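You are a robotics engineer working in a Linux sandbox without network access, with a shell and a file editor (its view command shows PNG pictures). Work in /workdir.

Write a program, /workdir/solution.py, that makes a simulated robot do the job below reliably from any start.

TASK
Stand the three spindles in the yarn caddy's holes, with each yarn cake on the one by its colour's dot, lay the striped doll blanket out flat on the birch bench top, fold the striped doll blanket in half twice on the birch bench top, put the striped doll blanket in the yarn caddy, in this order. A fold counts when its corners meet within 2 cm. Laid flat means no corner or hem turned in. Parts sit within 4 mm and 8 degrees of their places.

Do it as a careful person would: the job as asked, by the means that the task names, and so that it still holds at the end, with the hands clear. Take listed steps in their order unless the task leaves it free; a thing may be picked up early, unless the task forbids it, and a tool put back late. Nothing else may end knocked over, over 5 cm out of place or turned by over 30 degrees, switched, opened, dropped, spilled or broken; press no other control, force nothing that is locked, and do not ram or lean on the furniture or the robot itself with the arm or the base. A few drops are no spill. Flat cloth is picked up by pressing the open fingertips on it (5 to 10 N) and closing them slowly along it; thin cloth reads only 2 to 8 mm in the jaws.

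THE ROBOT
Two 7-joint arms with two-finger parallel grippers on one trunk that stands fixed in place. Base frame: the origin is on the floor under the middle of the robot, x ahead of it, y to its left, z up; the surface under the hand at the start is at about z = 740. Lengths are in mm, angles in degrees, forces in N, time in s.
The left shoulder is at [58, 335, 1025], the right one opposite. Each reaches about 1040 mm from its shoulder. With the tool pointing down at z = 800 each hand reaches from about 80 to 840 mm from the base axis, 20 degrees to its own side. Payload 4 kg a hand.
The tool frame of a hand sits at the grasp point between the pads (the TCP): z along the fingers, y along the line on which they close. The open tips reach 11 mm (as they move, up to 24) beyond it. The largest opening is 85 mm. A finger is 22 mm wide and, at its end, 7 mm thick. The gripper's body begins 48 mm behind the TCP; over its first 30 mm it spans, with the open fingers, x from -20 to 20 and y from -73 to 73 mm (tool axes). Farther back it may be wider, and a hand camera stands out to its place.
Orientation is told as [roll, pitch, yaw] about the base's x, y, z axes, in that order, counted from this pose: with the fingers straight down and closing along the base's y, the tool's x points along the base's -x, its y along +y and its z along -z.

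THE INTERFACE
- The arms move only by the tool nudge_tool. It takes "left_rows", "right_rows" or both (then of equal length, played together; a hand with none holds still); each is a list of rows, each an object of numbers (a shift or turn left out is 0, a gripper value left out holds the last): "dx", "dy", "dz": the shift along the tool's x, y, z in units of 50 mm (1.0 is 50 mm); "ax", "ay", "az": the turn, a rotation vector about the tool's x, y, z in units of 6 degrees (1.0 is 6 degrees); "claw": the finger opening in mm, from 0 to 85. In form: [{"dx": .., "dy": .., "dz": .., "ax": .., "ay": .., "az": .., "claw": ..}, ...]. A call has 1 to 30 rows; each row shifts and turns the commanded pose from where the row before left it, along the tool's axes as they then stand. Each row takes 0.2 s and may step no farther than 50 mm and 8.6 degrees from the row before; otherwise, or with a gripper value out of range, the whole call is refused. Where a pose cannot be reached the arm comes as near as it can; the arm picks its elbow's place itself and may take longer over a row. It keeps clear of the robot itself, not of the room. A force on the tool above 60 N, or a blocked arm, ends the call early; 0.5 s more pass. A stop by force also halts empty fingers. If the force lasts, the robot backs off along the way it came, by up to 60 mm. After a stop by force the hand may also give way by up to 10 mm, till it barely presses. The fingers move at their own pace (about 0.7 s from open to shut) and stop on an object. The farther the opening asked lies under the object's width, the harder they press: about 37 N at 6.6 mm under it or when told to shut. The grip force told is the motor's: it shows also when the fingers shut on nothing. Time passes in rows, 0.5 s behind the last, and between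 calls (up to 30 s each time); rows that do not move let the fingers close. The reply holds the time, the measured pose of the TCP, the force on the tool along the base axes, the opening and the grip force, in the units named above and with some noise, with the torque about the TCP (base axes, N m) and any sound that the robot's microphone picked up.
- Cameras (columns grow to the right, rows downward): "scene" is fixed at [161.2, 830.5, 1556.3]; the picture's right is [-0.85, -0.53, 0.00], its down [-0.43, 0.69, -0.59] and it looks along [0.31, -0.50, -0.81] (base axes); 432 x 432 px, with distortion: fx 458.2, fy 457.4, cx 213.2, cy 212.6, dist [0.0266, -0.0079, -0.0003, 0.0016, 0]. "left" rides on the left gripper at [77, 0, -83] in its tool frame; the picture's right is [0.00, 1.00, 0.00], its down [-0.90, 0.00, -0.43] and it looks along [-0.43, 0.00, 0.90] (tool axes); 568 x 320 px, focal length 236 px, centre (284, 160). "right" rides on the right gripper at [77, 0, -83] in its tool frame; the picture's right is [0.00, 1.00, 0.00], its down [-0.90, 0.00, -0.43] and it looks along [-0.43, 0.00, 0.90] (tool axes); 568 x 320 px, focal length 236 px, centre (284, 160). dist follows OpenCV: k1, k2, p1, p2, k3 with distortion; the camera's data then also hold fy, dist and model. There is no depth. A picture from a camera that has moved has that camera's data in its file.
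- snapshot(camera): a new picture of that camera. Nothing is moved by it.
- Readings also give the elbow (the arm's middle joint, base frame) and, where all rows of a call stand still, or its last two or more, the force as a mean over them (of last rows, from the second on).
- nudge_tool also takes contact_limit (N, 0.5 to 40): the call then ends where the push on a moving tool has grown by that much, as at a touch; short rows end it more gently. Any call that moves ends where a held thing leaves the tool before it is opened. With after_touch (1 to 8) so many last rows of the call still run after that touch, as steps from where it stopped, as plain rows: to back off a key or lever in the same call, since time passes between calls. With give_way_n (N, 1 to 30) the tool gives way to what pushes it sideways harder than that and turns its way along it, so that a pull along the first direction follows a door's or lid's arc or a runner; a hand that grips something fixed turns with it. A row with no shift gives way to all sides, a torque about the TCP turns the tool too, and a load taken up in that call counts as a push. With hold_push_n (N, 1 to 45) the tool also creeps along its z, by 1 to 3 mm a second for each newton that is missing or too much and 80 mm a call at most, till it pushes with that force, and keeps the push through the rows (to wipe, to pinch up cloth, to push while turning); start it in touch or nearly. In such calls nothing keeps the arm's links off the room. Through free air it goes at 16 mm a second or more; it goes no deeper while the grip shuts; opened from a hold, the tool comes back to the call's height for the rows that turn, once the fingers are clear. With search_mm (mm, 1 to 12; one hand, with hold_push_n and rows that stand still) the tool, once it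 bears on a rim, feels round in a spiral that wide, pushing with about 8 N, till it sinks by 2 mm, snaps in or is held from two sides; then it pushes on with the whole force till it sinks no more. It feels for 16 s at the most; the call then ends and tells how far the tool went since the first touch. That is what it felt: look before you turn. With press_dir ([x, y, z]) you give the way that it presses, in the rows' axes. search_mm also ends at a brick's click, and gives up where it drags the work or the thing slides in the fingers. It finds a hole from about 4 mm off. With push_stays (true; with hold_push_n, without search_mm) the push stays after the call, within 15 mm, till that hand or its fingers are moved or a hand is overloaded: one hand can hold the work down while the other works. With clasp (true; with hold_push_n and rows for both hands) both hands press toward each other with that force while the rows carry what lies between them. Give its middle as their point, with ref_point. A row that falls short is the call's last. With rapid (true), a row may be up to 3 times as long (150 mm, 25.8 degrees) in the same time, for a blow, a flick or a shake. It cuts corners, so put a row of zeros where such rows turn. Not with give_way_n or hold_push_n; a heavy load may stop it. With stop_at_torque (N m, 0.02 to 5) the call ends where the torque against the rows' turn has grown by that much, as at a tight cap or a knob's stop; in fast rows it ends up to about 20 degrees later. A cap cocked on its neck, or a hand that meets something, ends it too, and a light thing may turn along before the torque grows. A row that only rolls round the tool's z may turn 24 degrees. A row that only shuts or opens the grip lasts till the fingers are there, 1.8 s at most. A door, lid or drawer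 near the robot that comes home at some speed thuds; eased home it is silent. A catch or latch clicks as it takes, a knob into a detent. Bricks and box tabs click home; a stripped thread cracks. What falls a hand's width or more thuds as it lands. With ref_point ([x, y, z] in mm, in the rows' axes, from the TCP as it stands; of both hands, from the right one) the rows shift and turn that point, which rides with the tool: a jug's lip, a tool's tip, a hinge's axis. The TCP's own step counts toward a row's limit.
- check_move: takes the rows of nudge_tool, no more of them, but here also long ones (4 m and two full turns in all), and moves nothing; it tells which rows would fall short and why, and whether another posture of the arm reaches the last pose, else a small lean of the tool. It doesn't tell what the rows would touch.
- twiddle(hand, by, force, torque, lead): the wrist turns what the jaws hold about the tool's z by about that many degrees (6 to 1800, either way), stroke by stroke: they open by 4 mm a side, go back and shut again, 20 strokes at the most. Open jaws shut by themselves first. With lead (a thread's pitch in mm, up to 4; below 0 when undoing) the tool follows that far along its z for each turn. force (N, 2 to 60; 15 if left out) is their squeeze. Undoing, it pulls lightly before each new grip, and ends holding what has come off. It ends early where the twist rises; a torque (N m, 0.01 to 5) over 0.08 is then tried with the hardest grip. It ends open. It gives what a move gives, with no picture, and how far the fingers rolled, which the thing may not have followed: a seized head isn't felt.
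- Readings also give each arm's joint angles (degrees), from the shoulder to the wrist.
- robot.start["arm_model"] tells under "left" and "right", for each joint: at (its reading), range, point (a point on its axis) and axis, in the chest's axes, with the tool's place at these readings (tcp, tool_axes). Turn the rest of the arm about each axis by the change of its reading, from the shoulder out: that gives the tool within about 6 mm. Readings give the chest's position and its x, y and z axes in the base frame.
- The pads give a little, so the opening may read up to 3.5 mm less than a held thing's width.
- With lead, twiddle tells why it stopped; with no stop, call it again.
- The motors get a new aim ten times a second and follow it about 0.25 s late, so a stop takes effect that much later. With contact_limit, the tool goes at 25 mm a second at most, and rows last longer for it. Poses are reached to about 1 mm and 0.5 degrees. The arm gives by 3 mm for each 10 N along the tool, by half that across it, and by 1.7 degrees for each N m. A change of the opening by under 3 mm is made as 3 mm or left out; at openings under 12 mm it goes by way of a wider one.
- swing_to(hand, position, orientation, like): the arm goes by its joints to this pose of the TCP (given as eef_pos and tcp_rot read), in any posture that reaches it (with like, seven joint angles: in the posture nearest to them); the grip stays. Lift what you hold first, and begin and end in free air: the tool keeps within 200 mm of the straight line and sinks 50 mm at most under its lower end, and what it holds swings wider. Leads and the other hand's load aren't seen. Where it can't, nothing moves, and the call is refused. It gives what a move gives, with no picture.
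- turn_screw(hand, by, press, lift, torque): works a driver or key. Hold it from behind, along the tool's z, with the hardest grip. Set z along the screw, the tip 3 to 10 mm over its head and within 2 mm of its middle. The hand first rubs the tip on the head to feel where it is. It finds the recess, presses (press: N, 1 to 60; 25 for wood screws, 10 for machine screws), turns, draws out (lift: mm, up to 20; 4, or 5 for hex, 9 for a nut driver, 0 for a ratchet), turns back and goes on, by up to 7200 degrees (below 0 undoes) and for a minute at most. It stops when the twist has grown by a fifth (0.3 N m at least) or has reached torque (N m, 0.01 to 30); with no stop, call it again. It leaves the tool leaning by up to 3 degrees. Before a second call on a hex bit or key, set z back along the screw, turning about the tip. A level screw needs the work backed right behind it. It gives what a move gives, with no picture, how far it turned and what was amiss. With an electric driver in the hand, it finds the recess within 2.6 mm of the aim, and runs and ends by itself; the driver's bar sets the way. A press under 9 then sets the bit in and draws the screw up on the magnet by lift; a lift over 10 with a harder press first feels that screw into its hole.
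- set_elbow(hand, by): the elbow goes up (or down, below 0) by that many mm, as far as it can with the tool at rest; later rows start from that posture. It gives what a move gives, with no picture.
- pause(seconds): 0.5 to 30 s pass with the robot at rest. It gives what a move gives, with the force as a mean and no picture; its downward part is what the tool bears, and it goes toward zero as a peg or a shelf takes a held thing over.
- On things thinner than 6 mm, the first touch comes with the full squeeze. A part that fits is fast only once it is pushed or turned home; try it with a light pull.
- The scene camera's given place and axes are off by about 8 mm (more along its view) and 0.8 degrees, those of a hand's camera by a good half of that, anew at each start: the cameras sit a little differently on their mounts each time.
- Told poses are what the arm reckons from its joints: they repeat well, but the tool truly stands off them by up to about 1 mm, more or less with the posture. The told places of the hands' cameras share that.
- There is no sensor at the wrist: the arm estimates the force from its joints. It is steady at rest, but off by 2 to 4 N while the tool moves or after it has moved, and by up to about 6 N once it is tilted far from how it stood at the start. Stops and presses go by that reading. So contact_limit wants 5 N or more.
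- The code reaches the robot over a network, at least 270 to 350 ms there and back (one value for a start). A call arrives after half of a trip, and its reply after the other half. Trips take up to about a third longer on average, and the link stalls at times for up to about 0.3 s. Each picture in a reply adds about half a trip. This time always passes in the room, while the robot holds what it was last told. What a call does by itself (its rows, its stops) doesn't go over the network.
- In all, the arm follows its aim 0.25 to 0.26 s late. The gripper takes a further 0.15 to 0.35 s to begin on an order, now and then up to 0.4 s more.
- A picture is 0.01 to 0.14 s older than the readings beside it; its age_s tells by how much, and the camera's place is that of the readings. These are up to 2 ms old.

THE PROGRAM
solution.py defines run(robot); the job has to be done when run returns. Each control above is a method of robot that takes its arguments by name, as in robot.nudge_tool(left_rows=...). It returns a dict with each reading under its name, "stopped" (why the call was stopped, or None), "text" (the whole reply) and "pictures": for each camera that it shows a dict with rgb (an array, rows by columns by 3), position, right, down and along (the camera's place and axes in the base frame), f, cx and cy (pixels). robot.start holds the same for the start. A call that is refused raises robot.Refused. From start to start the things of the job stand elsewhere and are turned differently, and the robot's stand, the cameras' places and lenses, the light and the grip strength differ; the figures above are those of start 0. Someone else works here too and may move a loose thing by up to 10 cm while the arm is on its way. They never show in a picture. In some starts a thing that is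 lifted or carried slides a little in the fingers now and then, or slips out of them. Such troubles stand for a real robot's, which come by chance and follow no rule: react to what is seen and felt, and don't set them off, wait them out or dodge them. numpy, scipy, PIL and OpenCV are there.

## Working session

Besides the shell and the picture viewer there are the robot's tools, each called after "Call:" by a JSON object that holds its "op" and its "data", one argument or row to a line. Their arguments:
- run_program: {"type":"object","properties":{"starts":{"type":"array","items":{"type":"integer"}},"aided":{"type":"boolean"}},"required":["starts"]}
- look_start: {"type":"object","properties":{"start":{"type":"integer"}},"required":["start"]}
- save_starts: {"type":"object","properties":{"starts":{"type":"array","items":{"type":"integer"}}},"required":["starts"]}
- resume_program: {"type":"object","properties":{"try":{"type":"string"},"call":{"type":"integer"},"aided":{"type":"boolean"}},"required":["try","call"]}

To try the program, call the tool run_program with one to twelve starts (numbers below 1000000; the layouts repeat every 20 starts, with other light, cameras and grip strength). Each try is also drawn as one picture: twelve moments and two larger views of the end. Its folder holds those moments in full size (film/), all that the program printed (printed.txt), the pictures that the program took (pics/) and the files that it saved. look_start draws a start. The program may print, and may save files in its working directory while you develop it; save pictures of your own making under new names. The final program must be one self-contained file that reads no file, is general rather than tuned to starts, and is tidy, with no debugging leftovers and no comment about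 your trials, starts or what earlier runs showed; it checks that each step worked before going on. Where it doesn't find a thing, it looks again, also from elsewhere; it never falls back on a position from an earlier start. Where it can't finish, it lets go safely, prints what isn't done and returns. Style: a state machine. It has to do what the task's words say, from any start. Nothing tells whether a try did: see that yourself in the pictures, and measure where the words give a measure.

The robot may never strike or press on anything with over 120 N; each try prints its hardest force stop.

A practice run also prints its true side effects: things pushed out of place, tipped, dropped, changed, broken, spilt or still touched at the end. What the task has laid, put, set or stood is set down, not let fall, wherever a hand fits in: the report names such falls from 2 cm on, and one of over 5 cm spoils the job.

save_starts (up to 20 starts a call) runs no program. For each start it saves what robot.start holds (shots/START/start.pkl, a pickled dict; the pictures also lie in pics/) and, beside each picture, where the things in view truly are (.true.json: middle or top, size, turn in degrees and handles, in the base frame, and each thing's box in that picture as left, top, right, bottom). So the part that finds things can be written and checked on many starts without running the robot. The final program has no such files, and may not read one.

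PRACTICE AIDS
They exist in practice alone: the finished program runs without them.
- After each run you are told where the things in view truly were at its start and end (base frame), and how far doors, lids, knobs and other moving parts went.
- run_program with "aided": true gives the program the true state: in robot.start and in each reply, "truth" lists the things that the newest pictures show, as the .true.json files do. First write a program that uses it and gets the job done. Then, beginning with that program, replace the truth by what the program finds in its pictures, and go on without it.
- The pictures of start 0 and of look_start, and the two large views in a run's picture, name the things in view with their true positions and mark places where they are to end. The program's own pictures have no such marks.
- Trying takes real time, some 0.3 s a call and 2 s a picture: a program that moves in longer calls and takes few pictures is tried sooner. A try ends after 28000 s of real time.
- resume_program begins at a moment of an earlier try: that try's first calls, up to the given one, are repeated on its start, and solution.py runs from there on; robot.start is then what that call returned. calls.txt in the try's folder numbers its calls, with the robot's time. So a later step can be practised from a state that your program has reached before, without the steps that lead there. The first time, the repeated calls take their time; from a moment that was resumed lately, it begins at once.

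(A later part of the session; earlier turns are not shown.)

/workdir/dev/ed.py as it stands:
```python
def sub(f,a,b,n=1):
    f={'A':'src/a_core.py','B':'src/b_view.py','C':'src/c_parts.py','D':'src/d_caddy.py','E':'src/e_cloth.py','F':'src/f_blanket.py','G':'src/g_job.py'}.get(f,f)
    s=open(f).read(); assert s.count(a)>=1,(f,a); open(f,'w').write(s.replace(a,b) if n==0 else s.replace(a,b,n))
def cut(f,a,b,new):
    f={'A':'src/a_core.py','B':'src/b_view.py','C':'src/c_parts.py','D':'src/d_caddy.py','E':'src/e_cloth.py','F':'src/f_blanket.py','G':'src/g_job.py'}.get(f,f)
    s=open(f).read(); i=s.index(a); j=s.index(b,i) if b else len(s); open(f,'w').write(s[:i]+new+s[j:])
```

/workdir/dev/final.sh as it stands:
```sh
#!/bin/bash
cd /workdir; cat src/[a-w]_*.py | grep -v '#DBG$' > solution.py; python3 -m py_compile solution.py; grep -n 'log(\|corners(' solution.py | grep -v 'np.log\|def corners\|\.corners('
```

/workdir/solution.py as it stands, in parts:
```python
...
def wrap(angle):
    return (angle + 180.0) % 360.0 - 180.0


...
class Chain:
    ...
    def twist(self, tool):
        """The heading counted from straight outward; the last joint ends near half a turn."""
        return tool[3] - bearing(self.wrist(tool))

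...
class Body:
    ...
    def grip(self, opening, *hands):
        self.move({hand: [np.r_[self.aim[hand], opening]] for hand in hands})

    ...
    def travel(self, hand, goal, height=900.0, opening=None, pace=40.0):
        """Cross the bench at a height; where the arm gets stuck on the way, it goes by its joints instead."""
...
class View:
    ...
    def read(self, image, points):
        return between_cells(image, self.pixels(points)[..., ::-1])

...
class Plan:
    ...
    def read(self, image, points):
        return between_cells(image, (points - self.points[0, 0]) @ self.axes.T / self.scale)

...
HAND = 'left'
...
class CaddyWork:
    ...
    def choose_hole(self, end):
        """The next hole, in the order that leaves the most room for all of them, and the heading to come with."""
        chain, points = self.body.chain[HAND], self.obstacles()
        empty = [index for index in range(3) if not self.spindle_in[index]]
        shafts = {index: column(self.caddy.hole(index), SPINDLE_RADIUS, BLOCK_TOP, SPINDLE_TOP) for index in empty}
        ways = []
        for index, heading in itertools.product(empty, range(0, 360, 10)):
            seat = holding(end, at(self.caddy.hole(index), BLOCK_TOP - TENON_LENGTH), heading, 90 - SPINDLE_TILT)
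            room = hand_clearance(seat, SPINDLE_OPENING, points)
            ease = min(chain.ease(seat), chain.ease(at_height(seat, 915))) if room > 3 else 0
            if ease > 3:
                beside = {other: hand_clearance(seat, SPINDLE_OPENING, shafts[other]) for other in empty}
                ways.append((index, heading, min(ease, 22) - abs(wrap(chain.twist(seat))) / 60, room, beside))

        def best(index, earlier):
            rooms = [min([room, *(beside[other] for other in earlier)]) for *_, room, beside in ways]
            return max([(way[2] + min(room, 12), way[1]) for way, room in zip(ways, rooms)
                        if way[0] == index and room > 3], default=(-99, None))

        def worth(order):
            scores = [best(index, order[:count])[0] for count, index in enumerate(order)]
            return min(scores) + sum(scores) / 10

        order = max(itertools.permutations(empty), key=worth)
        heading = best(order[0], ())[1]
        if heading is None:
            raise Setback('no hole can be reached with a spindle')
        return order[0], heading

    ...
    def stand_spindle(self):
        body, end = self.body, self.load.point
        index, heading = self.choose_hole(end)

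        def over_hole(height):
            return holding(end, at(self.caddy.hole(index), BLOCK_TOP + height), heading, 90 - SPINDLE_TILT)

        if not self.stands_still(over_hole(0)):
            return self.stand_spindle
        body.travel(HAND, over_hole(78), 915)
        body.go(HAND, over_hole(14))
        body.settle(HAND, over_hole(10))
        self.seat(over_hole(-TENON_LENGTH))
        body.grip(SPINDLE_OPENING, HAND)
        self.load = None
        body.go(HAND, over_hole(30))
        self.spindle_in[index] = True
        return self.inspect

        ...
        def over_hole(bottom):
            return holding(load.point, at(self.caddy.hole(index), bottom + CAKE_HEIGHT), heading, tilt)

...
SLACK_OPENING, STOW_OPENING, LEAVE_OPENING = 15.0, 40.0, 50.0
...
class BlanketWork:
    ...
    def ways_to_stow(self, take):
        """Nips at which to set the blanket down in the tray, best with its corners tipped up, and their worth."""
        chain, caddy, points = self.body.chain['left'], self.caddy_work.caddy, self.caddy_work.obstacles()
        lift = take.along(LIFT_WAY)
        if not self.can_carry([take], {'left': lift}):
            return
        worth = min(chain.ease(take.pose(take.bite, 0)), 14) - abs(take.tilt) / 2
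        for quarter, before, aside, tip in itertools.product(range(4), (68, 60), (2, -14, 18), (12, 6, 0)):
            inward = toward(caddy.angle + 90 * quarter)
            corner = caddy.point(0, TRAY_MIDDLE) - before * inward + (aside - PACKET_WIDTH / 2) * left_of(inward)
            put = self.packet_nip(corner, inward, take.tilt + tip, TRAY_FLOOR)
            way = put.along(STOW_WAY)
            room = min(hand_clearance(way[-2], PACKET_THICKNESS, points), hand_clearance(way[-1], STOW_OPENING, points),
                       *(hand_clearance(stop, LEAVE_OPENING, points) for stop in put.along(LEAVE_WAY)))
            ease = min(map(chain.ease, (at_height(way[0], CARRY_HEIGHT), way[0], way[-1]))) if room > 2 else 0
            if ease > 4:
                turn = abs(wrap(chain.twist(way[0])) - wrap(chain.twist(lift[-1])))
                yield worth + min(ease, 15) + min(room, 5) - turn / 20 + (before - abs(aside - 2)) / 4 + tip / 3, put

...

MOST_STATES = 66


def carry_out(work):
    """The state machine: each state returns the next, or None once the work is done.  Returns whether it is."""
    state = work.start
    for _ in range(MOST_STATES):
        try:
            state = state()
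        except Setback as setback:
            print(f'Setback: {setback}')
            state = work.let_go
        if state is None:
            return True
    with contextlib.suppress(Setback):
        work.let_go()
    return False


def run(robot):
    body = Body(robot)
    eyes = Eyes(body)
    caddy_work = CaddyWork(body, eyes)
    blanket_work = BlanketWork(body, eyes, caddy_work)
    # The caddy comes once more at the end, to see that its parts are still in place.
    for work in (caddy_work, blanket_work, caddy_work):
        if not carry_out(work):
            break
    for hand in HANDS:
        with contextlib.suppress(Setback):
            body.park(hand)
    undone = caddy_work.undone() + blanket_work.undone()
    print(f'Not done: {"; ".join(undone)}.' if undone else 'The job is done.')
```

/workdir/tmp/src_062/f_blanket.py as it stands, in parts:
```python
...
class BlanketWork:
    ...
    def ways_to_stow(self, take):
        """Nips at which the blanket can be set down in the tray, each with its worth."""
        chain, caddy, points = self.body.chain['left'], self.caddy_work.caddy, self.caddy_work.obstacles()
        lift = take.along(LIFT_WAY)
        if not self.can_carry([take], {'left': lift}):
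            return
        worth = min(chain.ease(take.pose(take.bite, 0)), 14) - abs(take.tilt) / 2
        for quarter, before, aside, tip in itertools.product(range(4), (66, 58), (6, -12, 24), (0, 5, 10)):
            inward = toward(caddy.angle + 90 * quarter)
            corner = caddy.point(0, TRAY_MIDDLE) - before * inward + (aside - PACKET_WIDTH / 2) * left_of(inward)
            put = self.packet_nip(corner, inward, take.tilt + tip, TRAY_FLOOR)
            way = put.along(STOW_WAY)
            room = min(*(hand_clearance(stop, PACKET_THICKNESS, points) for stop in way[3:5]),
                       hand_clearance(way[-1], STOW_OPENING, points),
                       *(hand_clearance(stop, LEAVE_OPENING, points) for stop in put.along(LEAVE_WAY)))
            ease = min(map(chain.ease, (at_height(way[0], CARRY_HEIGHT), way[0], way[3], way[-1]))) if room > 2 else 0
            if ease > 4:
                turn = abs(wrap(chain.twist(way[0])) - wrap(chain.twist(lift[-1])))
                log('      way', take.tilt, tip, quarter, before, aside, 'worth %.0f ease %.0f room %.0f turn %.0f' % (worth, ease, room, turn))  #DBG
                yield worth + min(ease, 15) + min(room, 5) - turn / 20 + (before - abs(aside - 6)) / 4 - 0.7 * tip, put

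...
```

```bash
cd /workdir; grep -n "def travel" -A34 src/a_*.py; grep -n "def stands_still" -A28 src/d_*.py; grep -n "def let_go" -A28 src/d_*.py; d=$(ls -d */*070*470* *070*470* */*/*470* 2>/dev/null | head -3); echo $d; for x in $d; do [ -f $x/printed.txt ] && head -5 $x/printed.txt && sed -n 1,40p $x/calls.txt | cut -c1-220; done; grep -n "def survey" -A45 src/f_*.py; grep -n "def let_go" -A24 src/f_*.py
```

```text
303:    def travel(self, hand, goal, height=900.0, opening=None, pace=40.0):
304-        """Cross the bench at a height; where the arm gets stuck on the way, it goes by its joints instead."""
305-        way = self.route(hand, goal, height)
306-        stopped = self.move({hand: way if opening is None else [np.r_[stop, opening] for stop in way]}, pace)
307-        if stopped == SHORT:
308-            self.move({hand: [at_height(self.aim[hand], max(self.aim[hand][2], height + 60))]})
309-            self.swing(hand, at_height(goal, max(goal[2], height + 60)))
310-            self.go(hand, goal)
311-        elif stopped:
312-            raise Setback(f'a move ended early: {stopped}')
313-        self.raise_elbow(hand)
314-
315-    def swing(self, hand, goal):
316-        joints = self.chain[hand].solve(goal)
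317-        if joints is None:
318-            raise Setback('a pose is out of reach')
319-        turn = Rotation.from_matrix(axes_of(goal) @ TOLD_ZERO).as_euler('xyz', degrees=True)
320-        try:
321-            self.reading = self.robot.swing_to(hand=hand, position=goal[:3].tolist(), orientation=turn.tolist(),
322-                                               like=joints.tolist())
323-        except self.robot.Refused as refusal:
324-            raise Setback(f'the arm finds no way: {refusal}')
325-        self.aim[hand] = self.unwound(hand, self.measured(hand) if self.reading['stopped'] else goal)
326-
327-    def raise_elbow(self, hand, play=60.0):
328-        """Bring an elbow that has drifted aside back up."""
329-        joints = self.chain[hand].solve(self.aim[hand])
330-        if joints is not None:
331-            rise = self.chain[hand].forward(joints)[2][3, 2] - self.told(hand, 'elbow')[2]
332-            if rise > play:
333-                self.reading = self.robot.set_elbow(hand=hand, by=float(rise + 10))
334-
335-    def parked(self, hand):
336-        """A high pose near the arm's base, out of the other hand's way."""
337-        side = {'left': 0, 'right': -30}[hand]
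110:    def stands_still(self, goal):
111-        """Look, on the loaded hand's way to a pose, whether the caddy stands where it did."""
112-        before, twist = self.caddy, wrap(self.body.chain[HAND].twist(goal))
113-        for distance, turn in ((310, 0), (400, 60), (400, 120)):
114-            view = self.eyes.look_at(HAND, at(before.point(0, -25), BLOCK_TOP), distance,
115-                                     twist - math.copysign(turn, twist), loaded=True)
116-            if self.track(view):
117-                return self.caddy is before
118-        raise Setback('the caddy does not show')
119-
120-    def locate(self):
121-        """A view of the whole caddy, wherever it now stands."""
122-        for _ in range(3):
123-            before = self.caddy
124-            view = self.eyes.look_at(HAND, at(before.point(0, -125), TRAY_FLOOR), 390)
125-            if not self.track(view):
126-                self.find()
127-            elif norm(self.caddy.origin - before.origin) < 40:
128-                return view
129-        raise Setback('the caddy does not show')
130-
131-    def inspect(self):
132-        """See what is in place, find the loose parts and choose what comes next."""
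133-        view = self.locate()
134-        for index, colour in enumerate(self.caddy.colours):
135-            hole = self.caddy.hole(index)
136-            self.cake_on[index] = self.spindle_in[index] and cake_sits(view, hole, colour, self.cake_on[index])
137-            bare = spot_middle(Plan(view, hole, BLOCK_TOP, 19, 0.5), 'hole', 3) is not None
138-            log('   hole', index, 'memory', self.spindle_in[index], 'bare', bare, 'stands', spindle_stands(view, hole), 'cake', self.cake_on[index])  #DBG
47:    def let_go(self):
48-        """Set a part that is still held back down where it came from."""
49-        body, load = self.body, self.load
50-        self.setbacks += 1
51-        body.rise(HAND, max(20, 915 - body.aim[HAND][2]))
52-        if load and body.opening(HAND) > 5:
53-            grasp = load.way_back(self.caddy)
54-            body.travel(HAND, shifted(grasp, 45 * UP), 915)
55-            body.move({HAND: [grasp]}, pace=5, contact_limit=8)
56-            body.grip(load.opening, HAND)
57-            body.rise(HAND, 80)
58-        self.load = None
59-        return self.start
60-
61-    # ---- looking
62-
63-    def find(self):
64-        """Find the bench's end, the caddy and, on its marks, how the camera sits."""
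65-        order = self.caddy.colours if self.caddy else None
66-        for middle in CADDY_SEARCH:
67-            view = self.eyes.look_at(HAND, at(middle, BLOCK_TOP), 430, -20)
68-            self.bench_end = self.body.chain[HAND].wall = max(self.bench_end, bench_end(view))
69-            caddy = find_caddy(view, middle, 380, order)
70-            if caddy:
71-                break
72-        else:
73-            raise Setback('the caddy does not show')
74-        sightings, aside = [], 20 * (self.setbacks % 2)
75-        for twist, distance in ((135, 200), (70, 250), (-70, 200), (-135, 250)):
runs/070_start470
Setback: the arm finds no way: it found no way there; nothing moved
Setback: the arm finds no way: it found no way there; nothing moved
Setback: the arm finds no way: it found no way there; nothing moved
Setback: the arm finds no way: it found no way there; nothing moved
Setback: the arm finds no way: it found no way there; nothing moved
1 6.1 s nudge_tool
2 12.2 s nudge_tool
3 12.6 s snapshot
4 19.4 s nudge_tool
5 19.8 s snapshot
6 22.8 s nudge_tool
7 23.2 s snapshot
8 30.2 s nudge_tool
9 34.1 s set_elbow
10 34.5 s snapshot
11 37.5 s nudge_tool
12 37.9 s snapshot
13 40.4 s nudge_tool
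14 40.7 s snapshot
15 46.3 s nudge_tool
16 46.6 s snapshot
17 48.6 s nudge_tool
18 51.0 s nudge_tool
19 52.1 s nudge_tool
20 54.2 s nudge_tool
21 55.5 s nudge_tool
22 64.7 s nudge_tool
23 65.0 s snapshot
24 68.3 s nudge_tool
25 69.6 s nudge_tool
26 71.2 s nudge_tool
27 78.1 s nudge_tool
28 80.7 s nudge_tool
29 84.0 s set_elbow
30 86.7 s nudge_tool
31 88.2 s nudge_tool
32 89.4 s nudge_tool
33 92.1 s nudge_tool
34 92.4 s snapshot
35 95.7 s nudge_tool
36 96.0 s snapshot
37 98.1 s nudge_tool
38 100.4 s nudge_tool
39 101.7 s nudge_tool
40 103.6 s nudge_tool
88:    def survey(self):
89-        """Find the blanket, see how it lies and choose what comes next."""
90-        for place in (self.place, *np.array(BLANKET_SEARCH, float)):
91-            stripes = self.look(place)
92-            if stripes.found:
93-                break
94-        else:
95-            raise Setback('the blanket does not show')
96-        if not stripes.whole or norm(stripes.centre() - place) > 70:
97-            stripes = self.look(stripes.centre(), 540)
98-        if not stripes.found:
99-            raise Setback('the blanket does not show')
100-        self.stripes, self.place = stripes, stripes.centre()
101-        log('survey', self.place, stripes.whole, [len(hem) for hem in stripes.hems()]); corners()  #DBG
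102-        caddy = self.caddy_work.caddy
103-        if caddy.beyond(stripes.points).min() < 0:
104-            self.stowed = (self.shape == QUARTERED and caddy.in_tray(stripes.points).mean() > 0.995
105-                           and stripes.corners(STOWED, TRAY_FLOOR) is not None)
106-            log('STOWED', self.stowed, caddy.in_tray(stripes.points).mean(), caddy.own(stripes.points).min(0), caddy.own(stripes.points).max(0))  #DBG
107-            if self.stowed:
108-                return None
109-            self.shape = CRUMPLED
110-            return self.spread
111-        for shape in range(min(self.shape + 1, QUARTERED), CRUMPLED, -1):
112-            self.corners = stripes.corners(shape)
113-            if self.corners is not None:
114-                log('SHAPE', shape, self.corners.reshape(4, 2).round().astype(int).tolist())  #DBG
115-                self.shape, self.hem_spreads = shape, 0
116-                return {FLAT: self.fold_once, HALVED: self.fold_twice, QUARTERED: self.stow}[shape]
117-        self.shape = CRUMPLED
118-        return self.spread
119-
120-    # ---- holding cloth
121-
122-    def can_carry(self, nips, ways):
123-        """Whether the hands can take the cloth by these nips and go on along these ways."""
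124-        points = self.caddy_work.obstacles()
125-        stops = {nip.hand: [nip.ready(100), nip.ready(0), nip.pose(nip.bite, 0), *ways[nip.hand]] for nip in nips}
126-        stops = {hand: stops.get(hand, [self.body.parked(hand)] * len(stops[nips[0].hand])) for hand in HANDS}
127-        return all(hand_clearance(nip.ready(0), nip.widest, points) > 3 for nip in nips) and self.body.can_follow(stops)
128-
129-    def reach_over(self, nips):
130-        """Bring hands over their nips.  The one nearer to the robot goes first, since it lies under the other's arm."""
131-        body, nips = self.body, sorted(nips, key=lambda nip: nip.edge[0] + 60 * (nip.hand == 'right'))
132-        if nips[0].hand == 'right':
133-            body.park('left')
168:    def let_go(self):
169-        """Put down what the hands still hold, and take them away, the farther one first."""
170-        body = self.body
171-        self.setbacks += 1
172-        if self.way_down:
173-            if body.move(self.way_down, pace=25):
174-                body.move({hand: [at_height(body.aim[hand], BENCH + 60)] for hand in self.way_down}, contact_limit=8)
175-            self.release(50, np.zeros(2))
176-        for hand in sorted(HANDS, key=lambda hand: -body.aim[hand][0]):
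177-            with contextlib.suppress(Setback):
178-                body.park(hand)
179-        return self.survey
180-
181-    # ---- spreading
182-
183-    def lane(self):
184-        """How far to the left the flat blanket keeps best clear of the other things."""
185-        points = np.vstack([self.stripes.clutter(), self.caddy_work.caddy.solid()[:, :2]])
186-        beside = points[abs(points[:, 0] - FAR_HEM + BLANKET_LENGTH / 2) < BLANKET_LENGTH / 2 + 45, 1]
187-        lanes = np.arange(-80, 181, 5.0)
188-        room = np.min(abs(beside - lanes[:, None]) - BLANKET_WIDTH / 2, axis=1, initial=45)
189-        lane = lanes[np.argmax(room - 0.1 * abs(lanes - 60))]
190-        log('   lane', lane, room.max())  #DBG
191-        return lane
192-
```

```bash
cd /workdir; sed -n 40,110p runs/070_start470/calls.txt | tr '\n' ';' | cut -c1-2000; echo; grep -n "def route" -A26 src/a_*.py; sed -n 283,345p src/d_*.py; grep -n "setbacks" src/d_*.py; ls runs/070_start470 runs/070_start470/pics | head -40; sed -n 289,308p src/f_*.py
```

```text
40 103.6 s nudge_tool;41 104.8 s nudge_tool;42 113.3 s nudge_tool;43 113.7 s snapshot;44 117.0 s nudge_tool;45 118.4 s nudge_tool;46 120.6 s nudge_tool;47 127.6 s nudge_tool;48 131.0 s nudge_tool;49 134.2 s set_elbow;50 136.9 s nudge_tool;51 138.6 s nudge_tool;52 139.8 s nudge_tool;53 143.5 s nudge_tool;54 143.9 s snapshot;55 150.9 s nudge_tool;56 151.3 s snapshot;57 154.2 s nudge_tool;58 154.6 s snapshot;59 161.2 s nudge_tool;60 165.0 s set_elbow;61 165.3 s snapshot;62 168.3 s nudge_tool;63 168.7 s snapshot;64 171.1 s nudge_tool;65 171.5 s snapshot;66 176.9 s nudge_tool;67 177.3 s snapshot;68 179.3 s nudge_tool;69 181.7 s nudge_tool;70 182.7 s nudge_tool;71 184.2 s nudge_tool;72 185.4 s nudge_tool;73 193.9 s nudge_tool;74 194.3 s snapshot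;75 197.6 s nudge_tool;76 199.6 s nudge_tool;77 201.2 s nudge_tool;78 208.2 s nudge_tool;79 211.7 s nudge_tool;80 214.9 s set_elbow;81 217.6 s nudge_tool;82 219.1 s nudge_tool;83 220.3 s nudge_tool;84 222.8 s nudge_tool;85 223.2 s snapshot;86 226.9 s nudge_tool;87 227.2 s snapshot;88 229.2 s nudge_tool;89 231.6 s nudge_tool;90 232.7 s nudge_tool;91 234.3 s nudge_tool;92 235.6 s nudge_tool;93 244.0 s nudge_tool;94 244.4 s snapshot;95 247.7 s nudge_tool;96 249.7 s nudge_tool;97 251.3 s nudge_tool;98 258.2 s nudge_tool;99 261.6 s nudge_tool;100 264.9 s set_elbow;101 267.6 s nudge_tool;102 269.2 s nudge_tool;103 270.5 s nudge_tool;104 273.1 s nudge_tool;105 273.5 s snapshot;106 276.7 s nudge_tool;107 277.0 s snapshot;108 279.0 s nudge_tool;109 281.4 s nudge_tool;110 282.4 s nudge_tool;

284:    def route(self, hand, goal, height):
285-        """A way up to a height, round the arm's base and the wrist's end, and down to the goal."""
286-        chain, start = self.chain[hand], self.aim[hand]
287-        twists = chain.twist(start), wrap(chain.twist(goal))
288-        turn = twists[1] - twists[0]
289-        if abs(twists[1]) > 172 and abs(turn) > 180:
290-            turn = wrap(turn)
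291-        ends = [np.array([norm(chain.wrist(tool)), bearing(chain.wrist(tool)), max(tool[2], height), *tool[4:6]])
292-                for tool in (start, goal)]
293-        count = max(1, math.ceil(max(norm(goal[:2] - start[:2]) / 80, abs(turn) / 15, abs(goal[4] - start[4]) / 15)))
294-        way = [at_height(start, height)] if start[2] < height else []
295-        for share in np.linspace(0, 1, count + 1)[1:]:
296-            radius, side, z, tilt, roll = ends[0] + share * (ends[1] - ends[0])
297-            tool = pose([0, 0, z], side + twists[0] + share * turn, tilt, roll)
298-            tool[:2] = chain.base + radius * toward(side) + WRIST_BEHIND_TCP * axes_of(tool)[:2, 2]
299-            tool[1] += min(0, chain.off_wall(tool))
300-            way.append(tool)
301-        return way + ([goal[:6]] if goal[2] < height else [])
302-
303-    def travel(self, hand, goal, height=900.0, opening=None, pace=40.0):
304-        """Cross the bench at a height; where the arm gets stuck on the way, it goes by its joints instead."""
305-        way = self.route(hand, goal, height)
306-        stopped = self.move({hand: way if opening is None else [np.r_[stop, opening] for stop in way]}, pace)
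307-        if stopped == SHORT:
308-            self.move({hand: [at_height(self.aim[hand], max(self.aim[hand][2], height + 60))]})
309-            self.swing(hand, at_height(goal, max(goal[2], height + 60)))
310-            self.go(hand, goal)

    # ---- cakes

    def ways_to_hold(self, top, tilt):
        """Headings at which the hand fits round a cake with its top at a place: their worth, twist and heading."""
        chain, points = self.body.chain[HAND], self.obstacles(top)
        for heading in range(0, 360, 15):
            tool = pose(top - 5 * UP, heading, tilt)
            room = hand_clearance(tool, CAKE_OPENING, points)
            ease = min(chain.ease(tool), chain.ease(at_height(tool, 910))) if room > 2 else 0
            if ease > 3:
                yield min(ease, 16) + 2 * min(room, 8), wrap(chain.twist(tool)), heading

    def choose_cake(self):
        """The next cake's hole, and the tilt and heading to take it with that leave the most room at both ends."""
        twist = self.body.chain[HAND].twist(self.body.aim[HAND])
        for index, colour in enumerate(self.caddy.colours):
            plans, goal = [], at(self.caddy.hole(index), BLOCK_TOP + CAKE_HEIGHT)
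            for tilt in (0, -12, 12, -24) if colour in self.cakes else ():
                takes, puts = self.ways_to_hold(self.cakes[colour], tilt), self.ways_to_hold(goal, tilt)
                for take, put in itertools.product(takes, puts):
                    turns = abs(take[1] - twist) / 40 + abs(put[1] - take[1]) / 15
                    plans.append((take[0] + put[0] - turns - abs(tilt) / 2, tilt, take[2]))
                if plans and max(plans)[0] > 54:
                    break
            if plans:
                log('   cake plan', index, max(plans))  #DBG
                return index, *max(plans)[1:]
        raise Setback('no cake can be taken')

    def pick_cake(self):
        index, tilt, heading = self.choose_cake()
        colour = self.caddy.colours[index]
        top = self.cakes.pop(colour)
        ahead, above = CLOSE_LOOKS[self.setbacks % 3]
        self.body.travel(HAND, pose(top + at(-ahead * toward(heading), above - 5), heading, tilt), opening=85)
        top = cake_core(self.eyes.look(HAND), colour, top, 8)
        if top is None:
            raise Setback('the cake is not where it was seen')
        grasp = pose(top - 5 * UP, heading, tilt)
        self.take(Load(self.caddy, grasp, CAKE_OPENING, 5 * UP @ axes_of(grasp)), 40, 2 * CAKE_RADIUS)
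        return functools.partial(self.thread_cake, index)

    def thread_cake(self, index):
        body, load = self.body, self.load
        tilt, twist = load.grasp[4], wrap(body.chain[HAND].twist(load.grasp))
        ways = list(self.ways_to_hold(at(self.caddy.hole(index), BLOCK_TOP + CAKE_HEIGHT), tilt))
        if not ways:
            raise Setback('the spindle cannot be reached with a cake')
        heading = max(ways, key=lambda way: way[0] - abs(way[1] - twist) / 15)[2]

        def over_hole(bottom):
            return holding(load.point, at(self.caddy.hole(index), bottom + CAKE_HEIGHT), heading, tilt)

        if not self.stands_still(over_hole(BLOCK_TOP)):
            return functools.partial(self.thread_cake, index)
        body.travel(HAND, over_hole(SPINDLE_TOP + 14))
        body.settle(HAND, over_hole(SPINDLE_TOP + 10))
        self.eyes.look(HAND)  #DBG
        self.seat(over_hole(BLOCK_TOP))
        body.grip(CAKE_OPENING, HAND)
        self.load = None
        body.go(HAND, over_hole(SPINDLE_TOP))
37:        self.setbacks = 0
45:        return self.inspect if self.caddy and self.setbacks % 3 < 2 else self.find
50:        self.setbacks += 1
74:        sightings, aside = [], 20 * (self.setbacks % 2)
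147:                view = self.eyes.look_at(HAND, at(middle, TRAY_FLOOR), 360, (-90, 90)[(count + self.setbacks) % 2])
242:        ahead, above = CLOSE_LOOKS[self.setbacks % 3]
317:        ahead, above = CLOSE_LOOKS[self.setbacks % 3]
runs/070_start470:
calls.txt
film
film.png
pics
printed.txt
solution.py

runs/070_start470/pics:
000_left.json
000_left.png
000_right.json
000_right.png
000_scene.json
000_scene.png
005_left.json
005_left.png
008_left.json
008_left.png
010_left.json
010_left.png
014_left.json
014_left.png
017_left.json
017_left.png
019_left.json
019_left.png
022_left.json
022_left.png
031_left.json
031_left.png
047_left.json
047_left.png
050_left.json
050_left.png
059_left.json
059_left.png
074_left.json
074_left.png
077_left.json
    def fold_twice(self):
        """Seen from the hems, lay the left half on the right one."""
        inward = unit(self.corners[1].sum(0) - self.corners[0].sum(0))
        right, left = np.argsort(self.corners.sum(0) @ left_of(inward))
        leftward = unit(self.corners[1, left] - self.corners[1, right])
        edge = [1 - SECOND_NIP, SECOND_NIP] @ self.corners[:, left]
        nip = Nip('left', edge - FOLD_SHIFT / 2 * leftward, leftward, -1, 2)
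        end = edge - BLANKET_WIDTH * leftward + HEM_STEP * inward
        if not self.fold([nip], [end], SECOND_FOLD_WAY, 0):
            return self.spread
        self.place = nip.edge - 0.75 * BLANKET_WIDTH * leftward
        return self.survey

    # ---- stowing

    @staticmethod
    def packet_nip(corner, inward, tilt, ground):
        """The nip on the hems of the folded blanket, given the corner where they all meet."""
        return Nip('left', corner + NIP_FROM_CORNER * left_of(inward), -inward, 1, 4, tilt, ground)
```

```bash
cd /workdir; for r in $(ls -d runs/06[0-9]_start* runs/070_start* | awk -F_ '!s[$1]++'); do echo $r; grep -hE "^(SECOND_FOLD_WAY|FIRST_FOLD_WAY|FOLD_SHIFT|HEM_STEP|SECOND_NIP|STOW_WAY|SLACK_OPENING)|grip\(SLACK" $r/solution.py | cut -c1-125; done | tail -60; for r in runs/06[0-9]_start*; do n=$(grep -cE "STATE (survey|spread|fold|stow|let_go)" $r/printed.txt); echo -n "${r#runs/}:$n "; done; sed -n 22,46p src/d_caddy.py
```

```text
FIRST_FOLD_WAY = ((297, 53, 0), (247, 105, 0), (172, 128, 0), (108, 108, 0), (71, 63, 0), (53, 38, 0), (46, 24, 0))
SECOND_FOLD_WAY = ((235, 46, 0), (196, 86, 8), (141, 106, 15), (87, 91, 17), (52, 56, 11), (37, 26, 0))
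STOW_WAY = ((124, 165), (114, 119), (60, 50), (33, 22))
runs/064_start427
FOLD_SHIFT = 7.5           # the inner layer needs less cloth round the second crease, so it is laid aside by this
SECOND_NIP = 0.42          # the second fold takes its edge at this share of the way from the hems to the crease
SLACK_OPENING, STOW_OPENING, LEAVE_OPENING = 15.0, 40.0, 50.0
FIRST_FOLD_WAY = ((297, 53, 0), (246, 105, 0), (168, 128, 0), (101, 108, 0), (60, 63, 0), (41, 38, 0), (34, 24, 0))
SECOND_FOLD_WAY = ((235, 46, 0), (196, 86, 8), (141, 106, 15), (87, 91, 17), (49, 56, 11), (34, 26, 0))
STOW_WAY = ((124, 174, 0, 28), (114, 128, 0, 28), (70, 71, 8, 28), (36, 33, 16, 28), (34, 11, 14, 28), (35, 11, 0, 28))
        self.body.grip(SLACK_OPENING, *ways)
runs/065_start443
FOLD_SHIFT = 7.5           # the inner layer needs less cloth round the second crease, so it is laid aside by this
SECOND_NIP = 0.42          # the second fold takes its edge at this share of the way from the hems to the crease
SLACK_OPENING, STOW_OPENING, LEAVE_OPENING = 15.0, 40.0, 50.0
FIRST_FOLD_WAY = ((297, 53, 0), (246, 105, 0), (171, 128, 0), (106, 108, 0), (66, 63, 0), (48, 38, 0), (41, 24, 0))
SECOND_FOLD_WAY = ((235, 46, 0), (196, 86, 8), (141, 106, 15), (87, 91, 17), (49, 56, 11), (34, 26, 0))
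STOW_WAY = ((124, 174, 0, 28), (114, 128, 0, 28), (70, 71, 8, 28), (36, 33, 16, 28), (34, 11, 14, 28), (35, 11, 0, 28))
        self.body.grip(SLACK_OPENING, *ways)
runs/066_start443
FOLD_SHIFT = 7.5           # the inner layer needs less cloth round the second crease, so it is laid aside by this
SECOND_NIP = 0.42          # the second fold takes its edge at this share of the way from the hems to the crease
SLACK_OPENING, STOW_OPENING, LEAVE_OPENING = 15.0, 40.0, 50.0
FIRST_FOLD_WAY = ((297, 53, 0), (246, 105, 0), (171, 128, 0), (106, 108, 0), (66, 63, 0), (48, 38, 0), (41, 24, 0))
SECOND_FOLD_WAY = ((235, 46, 0), (196, 86, 8), (141, 106, 15), (87, 91, 17), (49, 56, 11), (34, 26, 0))
STOW_WAY = ((124, 174, 0, 28), (114, 128, 0, 28), (70, 71, 8, 28), (36, 33, 16, 28), (34, 11, 14, 28), (35, 11, 0, 28))
        self.body.grip(SLACK_OPENING, *ways)
runs/067_start443
FOLD_SHIFT = 7.5           # the inner layer needs less cloth round the second crease, so it is laid aside by this
SECOND_NIP = 0.42          # the second fold takes its edge at this share of the way from the hems to the crease
SLACK_OPENING, STOW_OPENING, LEAVE_OPENING = 15.0, 40.0, 50.0
FIRST_FOLD_WAY = ((297, 53, 0), (246, 105, 0), (171, 128, 0), (106, 108, 0), (66, 63, 0), (48, 38, 0), (41, 24, 0))
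SECOND_FOLD_WAY = ((235, 46, 0), (196, 86, 8), (141, 106, 15), (87, 91, 17), (49, 56, 11), (34, 26, 0))
STOW_WAY = ((124, 174, 0, 28), (114, 128, 0, 28), (70, 71, 8, 28), (36, 33, 16, 28), (34, 11, 14, 28), (35, 11, 0, 28))
        self.body.grip(SLACK_OPENING, *ways)
runs/068_start443
FOLD_SHIFT = 7.5           # the inner layer needs less cloth round the second crease, so it is laid aside by this
SECOND_NIP = 0.42          # the second fold takes its edge at this share of the way from the hems to the crease
SLACK_OPENING, STOW_OPENING, LEAVE_OPENING = 15.0, 40.0, 50.0
FIRST_FOLD_WAY = ((297, 53, 0), (246, 105, 0), (171, 128, 0), (106, 108, 0), (66, 63, 0), (48, 38, 0), (41, 24, 0))
SECOND_FOLD_WAY = ((235, 46, 0), (196, 86, 8), (141, 106, 15), (87, 91, 17), (49, 56, 11), (34, 26, 0))
STOW_WAY = ((124, 174, 0, 28), (114, 128, 0, 28), (70, 71, 8, 28), (36, 33, 16, 28), (34, 11, 14, 28), (35, 11, 0, 28))
        self.body.grip(SLACK_OPENING, *ways)
runs/069_start443
FOLD_SHIFT = 7.5           # the inner layer needs less cloth round the second crease, so it is laid aside by this
SECOND_NIP = 0.42          # the second fold takes its edge at this share of the way from the hems to the crease
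SLACK_OPENING, STOW_OPENING, LEAVE_OPENING = 15.0, 40.0, 50.0
FIRST_FOLD_WAY = ((297, 53, 0), (246, 105, 0), (171, 128, 0), (106, 108, 0), (66, 63, 0), (48, 38, 0), (41, 24, 0))
SECOND_FOLD_WAY = ((235, 46, 0), (196, 86, 8), (141, 106, 15), (87, 91, 17), (49, 56, 11), (34, 26, 0))
STOW_WAY = ((124, 174, 0, 28), (114, 128, 0, 28), (70, 71, 8, 28), (36, 33, 16, 28), (34, 11, 14, 28), (35, 11, 0, 28))
        self.body.grip(SLACK_OPENING, *ways)
runs/070_start460
FOLD_SHIFT = 7.5           # the inner layer needs less cloth round the second crease, so it is laid aside by this
HEM_STEP = 5.0             # carrying draws the lowest hem in, so the upper ones are laid this far short of it
SECOND_NIP = 0.42          # the second fold takes its edge at this share of the way from the hems to the crease
SLACK_OPENING, STOW_OPENING, LEAVE_OPENING = 15.0, 40.0, 50.0
FIRST_FOLD_WAY = ((297, 53, 0), (246, 105, 0), (171, 128, 0), (106, 108, 0), (66, 63, 0), (48, 38, 0), (41, 24, 0))
SECOND_FOLD_WAY = ((235, 46, 0), (196, 86, 8), (141, 106, 15), (87, 91, 17), (49, 56, 11), (34, 26, 0))
STOW_WAY = ((122, 162), (114, 119), (64, 55), (42, 35))
        self.body.grip(SLACK_OPENING, *ways)
060_start410:0 061_start410:0 062_start410:0 063_start420:0 063_start421:0 063_start422:0 063_start423:0 063_start424:0 063_start425:0 063_start426:0 063_start428:0 063_start432:0 063_start433:0 063_start434:0 063_start436:0 064_start427:0 064_start429:0 064_start430:0 064_start431:0 064_start437:0 064_start438:0 064_start439:0 064_start440:0 064_start443:0 064_start445:0 064_start453:0 064_start454:0 065_start443:0 066_start443:0 067_start443:0 068_start443:0 069_start443:0         place = at(caddy.point(*self.caddy.own(self.grasp)), self.grasp[2])
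        return pose(place, self.grasp[3] + caddy.angle - self.caddy.angle, *self.grasp[4:])


class CaddyWork:
    """The states that stand the spindles in their holes and put the cakes on them."""

    def __init__(self, body, eyes):
        self.body, self.eyes = body, eyes
        self.caddy = None
        self.bench_end = LEAST_BENCH_END
        self.spindle_in = [False] * 3
        self.cake_on = [False] * 3
        self.spindles, self.cakes = [], {}
        self.load = None
        self.setbacks = 0

    def undone(self):
        return [step for step, done in (('stand the spindles in the holes', self.spindle_in),
                                        ('put each cake on its spindle', self.cake_on)) if not all(done)]

    def start(self):
        self.body.park('right')
        return self.inspect if self.caddy and self.setbacks % 3 < 2 else self.find
```

```bash
cd /workdir; cat > tmp/e71.py <<'EOF'
exec(open('dev/ed.py').read())
sub('F', "best with its corners tipped up, and their worth", "best tilted as it was taken, and their worth")
sub('F', "(2, -14, 18), (12, 6, 0)):", "(6, -12, 24), (0, 5, 10)):")
sub('F', "(before - abs(aside - 2)) / 4 + tip / 3, put", "(before - abs(aside - 6)) / 4 - tip, put")
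sub('F', "        self.body.grip(SLACK_OPENING, *ways)\n", "        if flick:\n            self.body.grip(SLACK_OPENING, *ways)\n")
sub('F', "(49, 56, 11), (34, 26, 0))", "(52, 56, 11), (37, 26, 0))")
sub('D', "        self.load = None\n        self.setbacks = 0\n", "        self.load = None\n        self.barred = []       # the holes and headings that the arm has failed to get to\n        self.setbacks = 0\n")
sub('D', "                ways.append((index, heading, min(ease, 22) - abs(wrap(chain.twist(seat))) / 60, room, beside))",
 "                failures = sum(hole == index and abs(wrap(heading - tried)) < 35 for hole, tried in self.barred)\n"
 "                merit = min(ease, 22) - abs(wrap(chain.twist(seat))) / 60 - 15 * failures\n"
 "                ways.append((index, heading, merit, room, beside))")
sub('D', "        body.travel(HAND, over_hole(78), 915)\n", "        self.barred.append((index, heading))\n        body.travel(HAND, over_hole(78), 915)\n        self.barred.pop()\n")
sub('G', "MOST_STATES = 66\n", "MOST_CADDY_STATES, MOST_BLANKET_STATES = 38, 28\n")
sub('G', "def carry_out(work):", "def carry_out(work, most_states):")
sub('G', "range(MOST_STATES)", "range(most_states)")
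sub('G', "    for work in (caddy_work, blanket_work, caddy_work):\n        if not carry_out(work):",
 "    for work in (caddy_work, blanket_work, caddy_work):\n        if not carry_out(work, MOST_CADDY_STATES if work is caddy_work else MOST_BLANKET_STATES):")
EOF
python3 tmp/e71.py && bash dev/final.sh; python3 -m py_compile solution.py && diff tmp/final_070.py solution.py; awk 'length>120' solution.py | wc -l; cp solution.py tmp/final_071.py; cp -r src tmp/src_071
```

```text
814a815
>         self.barred = []       # the holes and headings that the arm has failed to get to
991c992,994
<                 ways.append((index, heading, min(ease, 22) - abs(wrap(chain.twist(seat))) / 60, room, beside))
---
>                 failures = sum(hole == index and abs(wrap(heading - tried)) < 35 for hole, tried in self.barred)
>                 merit = min(ease, 22) - abs(wrap(chain.twist(seat))) / 60 - 15 * failures
>                 ways.append((index, heading, merit, room, beside))
1042a1046
>         self.barred.append((index, heading))
1043a1048
>         self.barred.pop()
1289c1294
< SECOND_FOLD_WAY = ((235, 46, 0), (196, 86, 8), (141, 106, 15), (87, 91, 17), (49, 56, 11), (34, 26, 0))
---
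> SECOND_FOLD_WAY = ((235, 46, 0), (196, 86, 8), (141, 106, 15), (87, 91, 17), (52, 56, 11), (37, 26, 0))
1536c1541,1542
<         self.body.grip(SLACK_OPENING, *ways)
---
>         if flick:
>             self.body.grip(SLACK_OPENING, *ways)
1572c1578
<         """Nips at which to set the blanket down in the tray, best with its corners tipped up, and their worth."""
---
>         """Nips at which to set the blanket down in the tray, best tilted as it was taken, and their worth."""
1578c1584
<         for quarter, before, aside, tip in itertools.product(range(4), (68, 60), (2, -14, 18), (12, 6, 0)):
---
>         for quarter, before, aside, tip in itertools.product(range(4), (68, 60), (6, -12, 24), (0, 5, 10)):
1588c1594
<                 yield worth + min(ease, 15) + min(room, 5) - turn / 20 + (before - abs(aside - 2)) / 4 + tip / 3, put
---
>                 yield worth + min(ease, 15) + min(room, 5) - turn / 20 + (before - abs(aside - 6)) / 4 - tip, put
1622c1628
< MOST_STATES = 66
---
> MOST_CADDY_STATES, MOST_BLANKET_STATES = 38, 28
1625c1631
< def carry_out(work):
---
> def carry_out(work, most_states):
1628c1634
<     for _ in range(MOST_STATES):
---
>     for _ in range(most_states):
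1648c1654
<         if not carry_out(work):
---
>         if not carry_out(work, MOST_CADDY_STATES if work is caddy_work else MOST_BLANKET_STATES):
0
```

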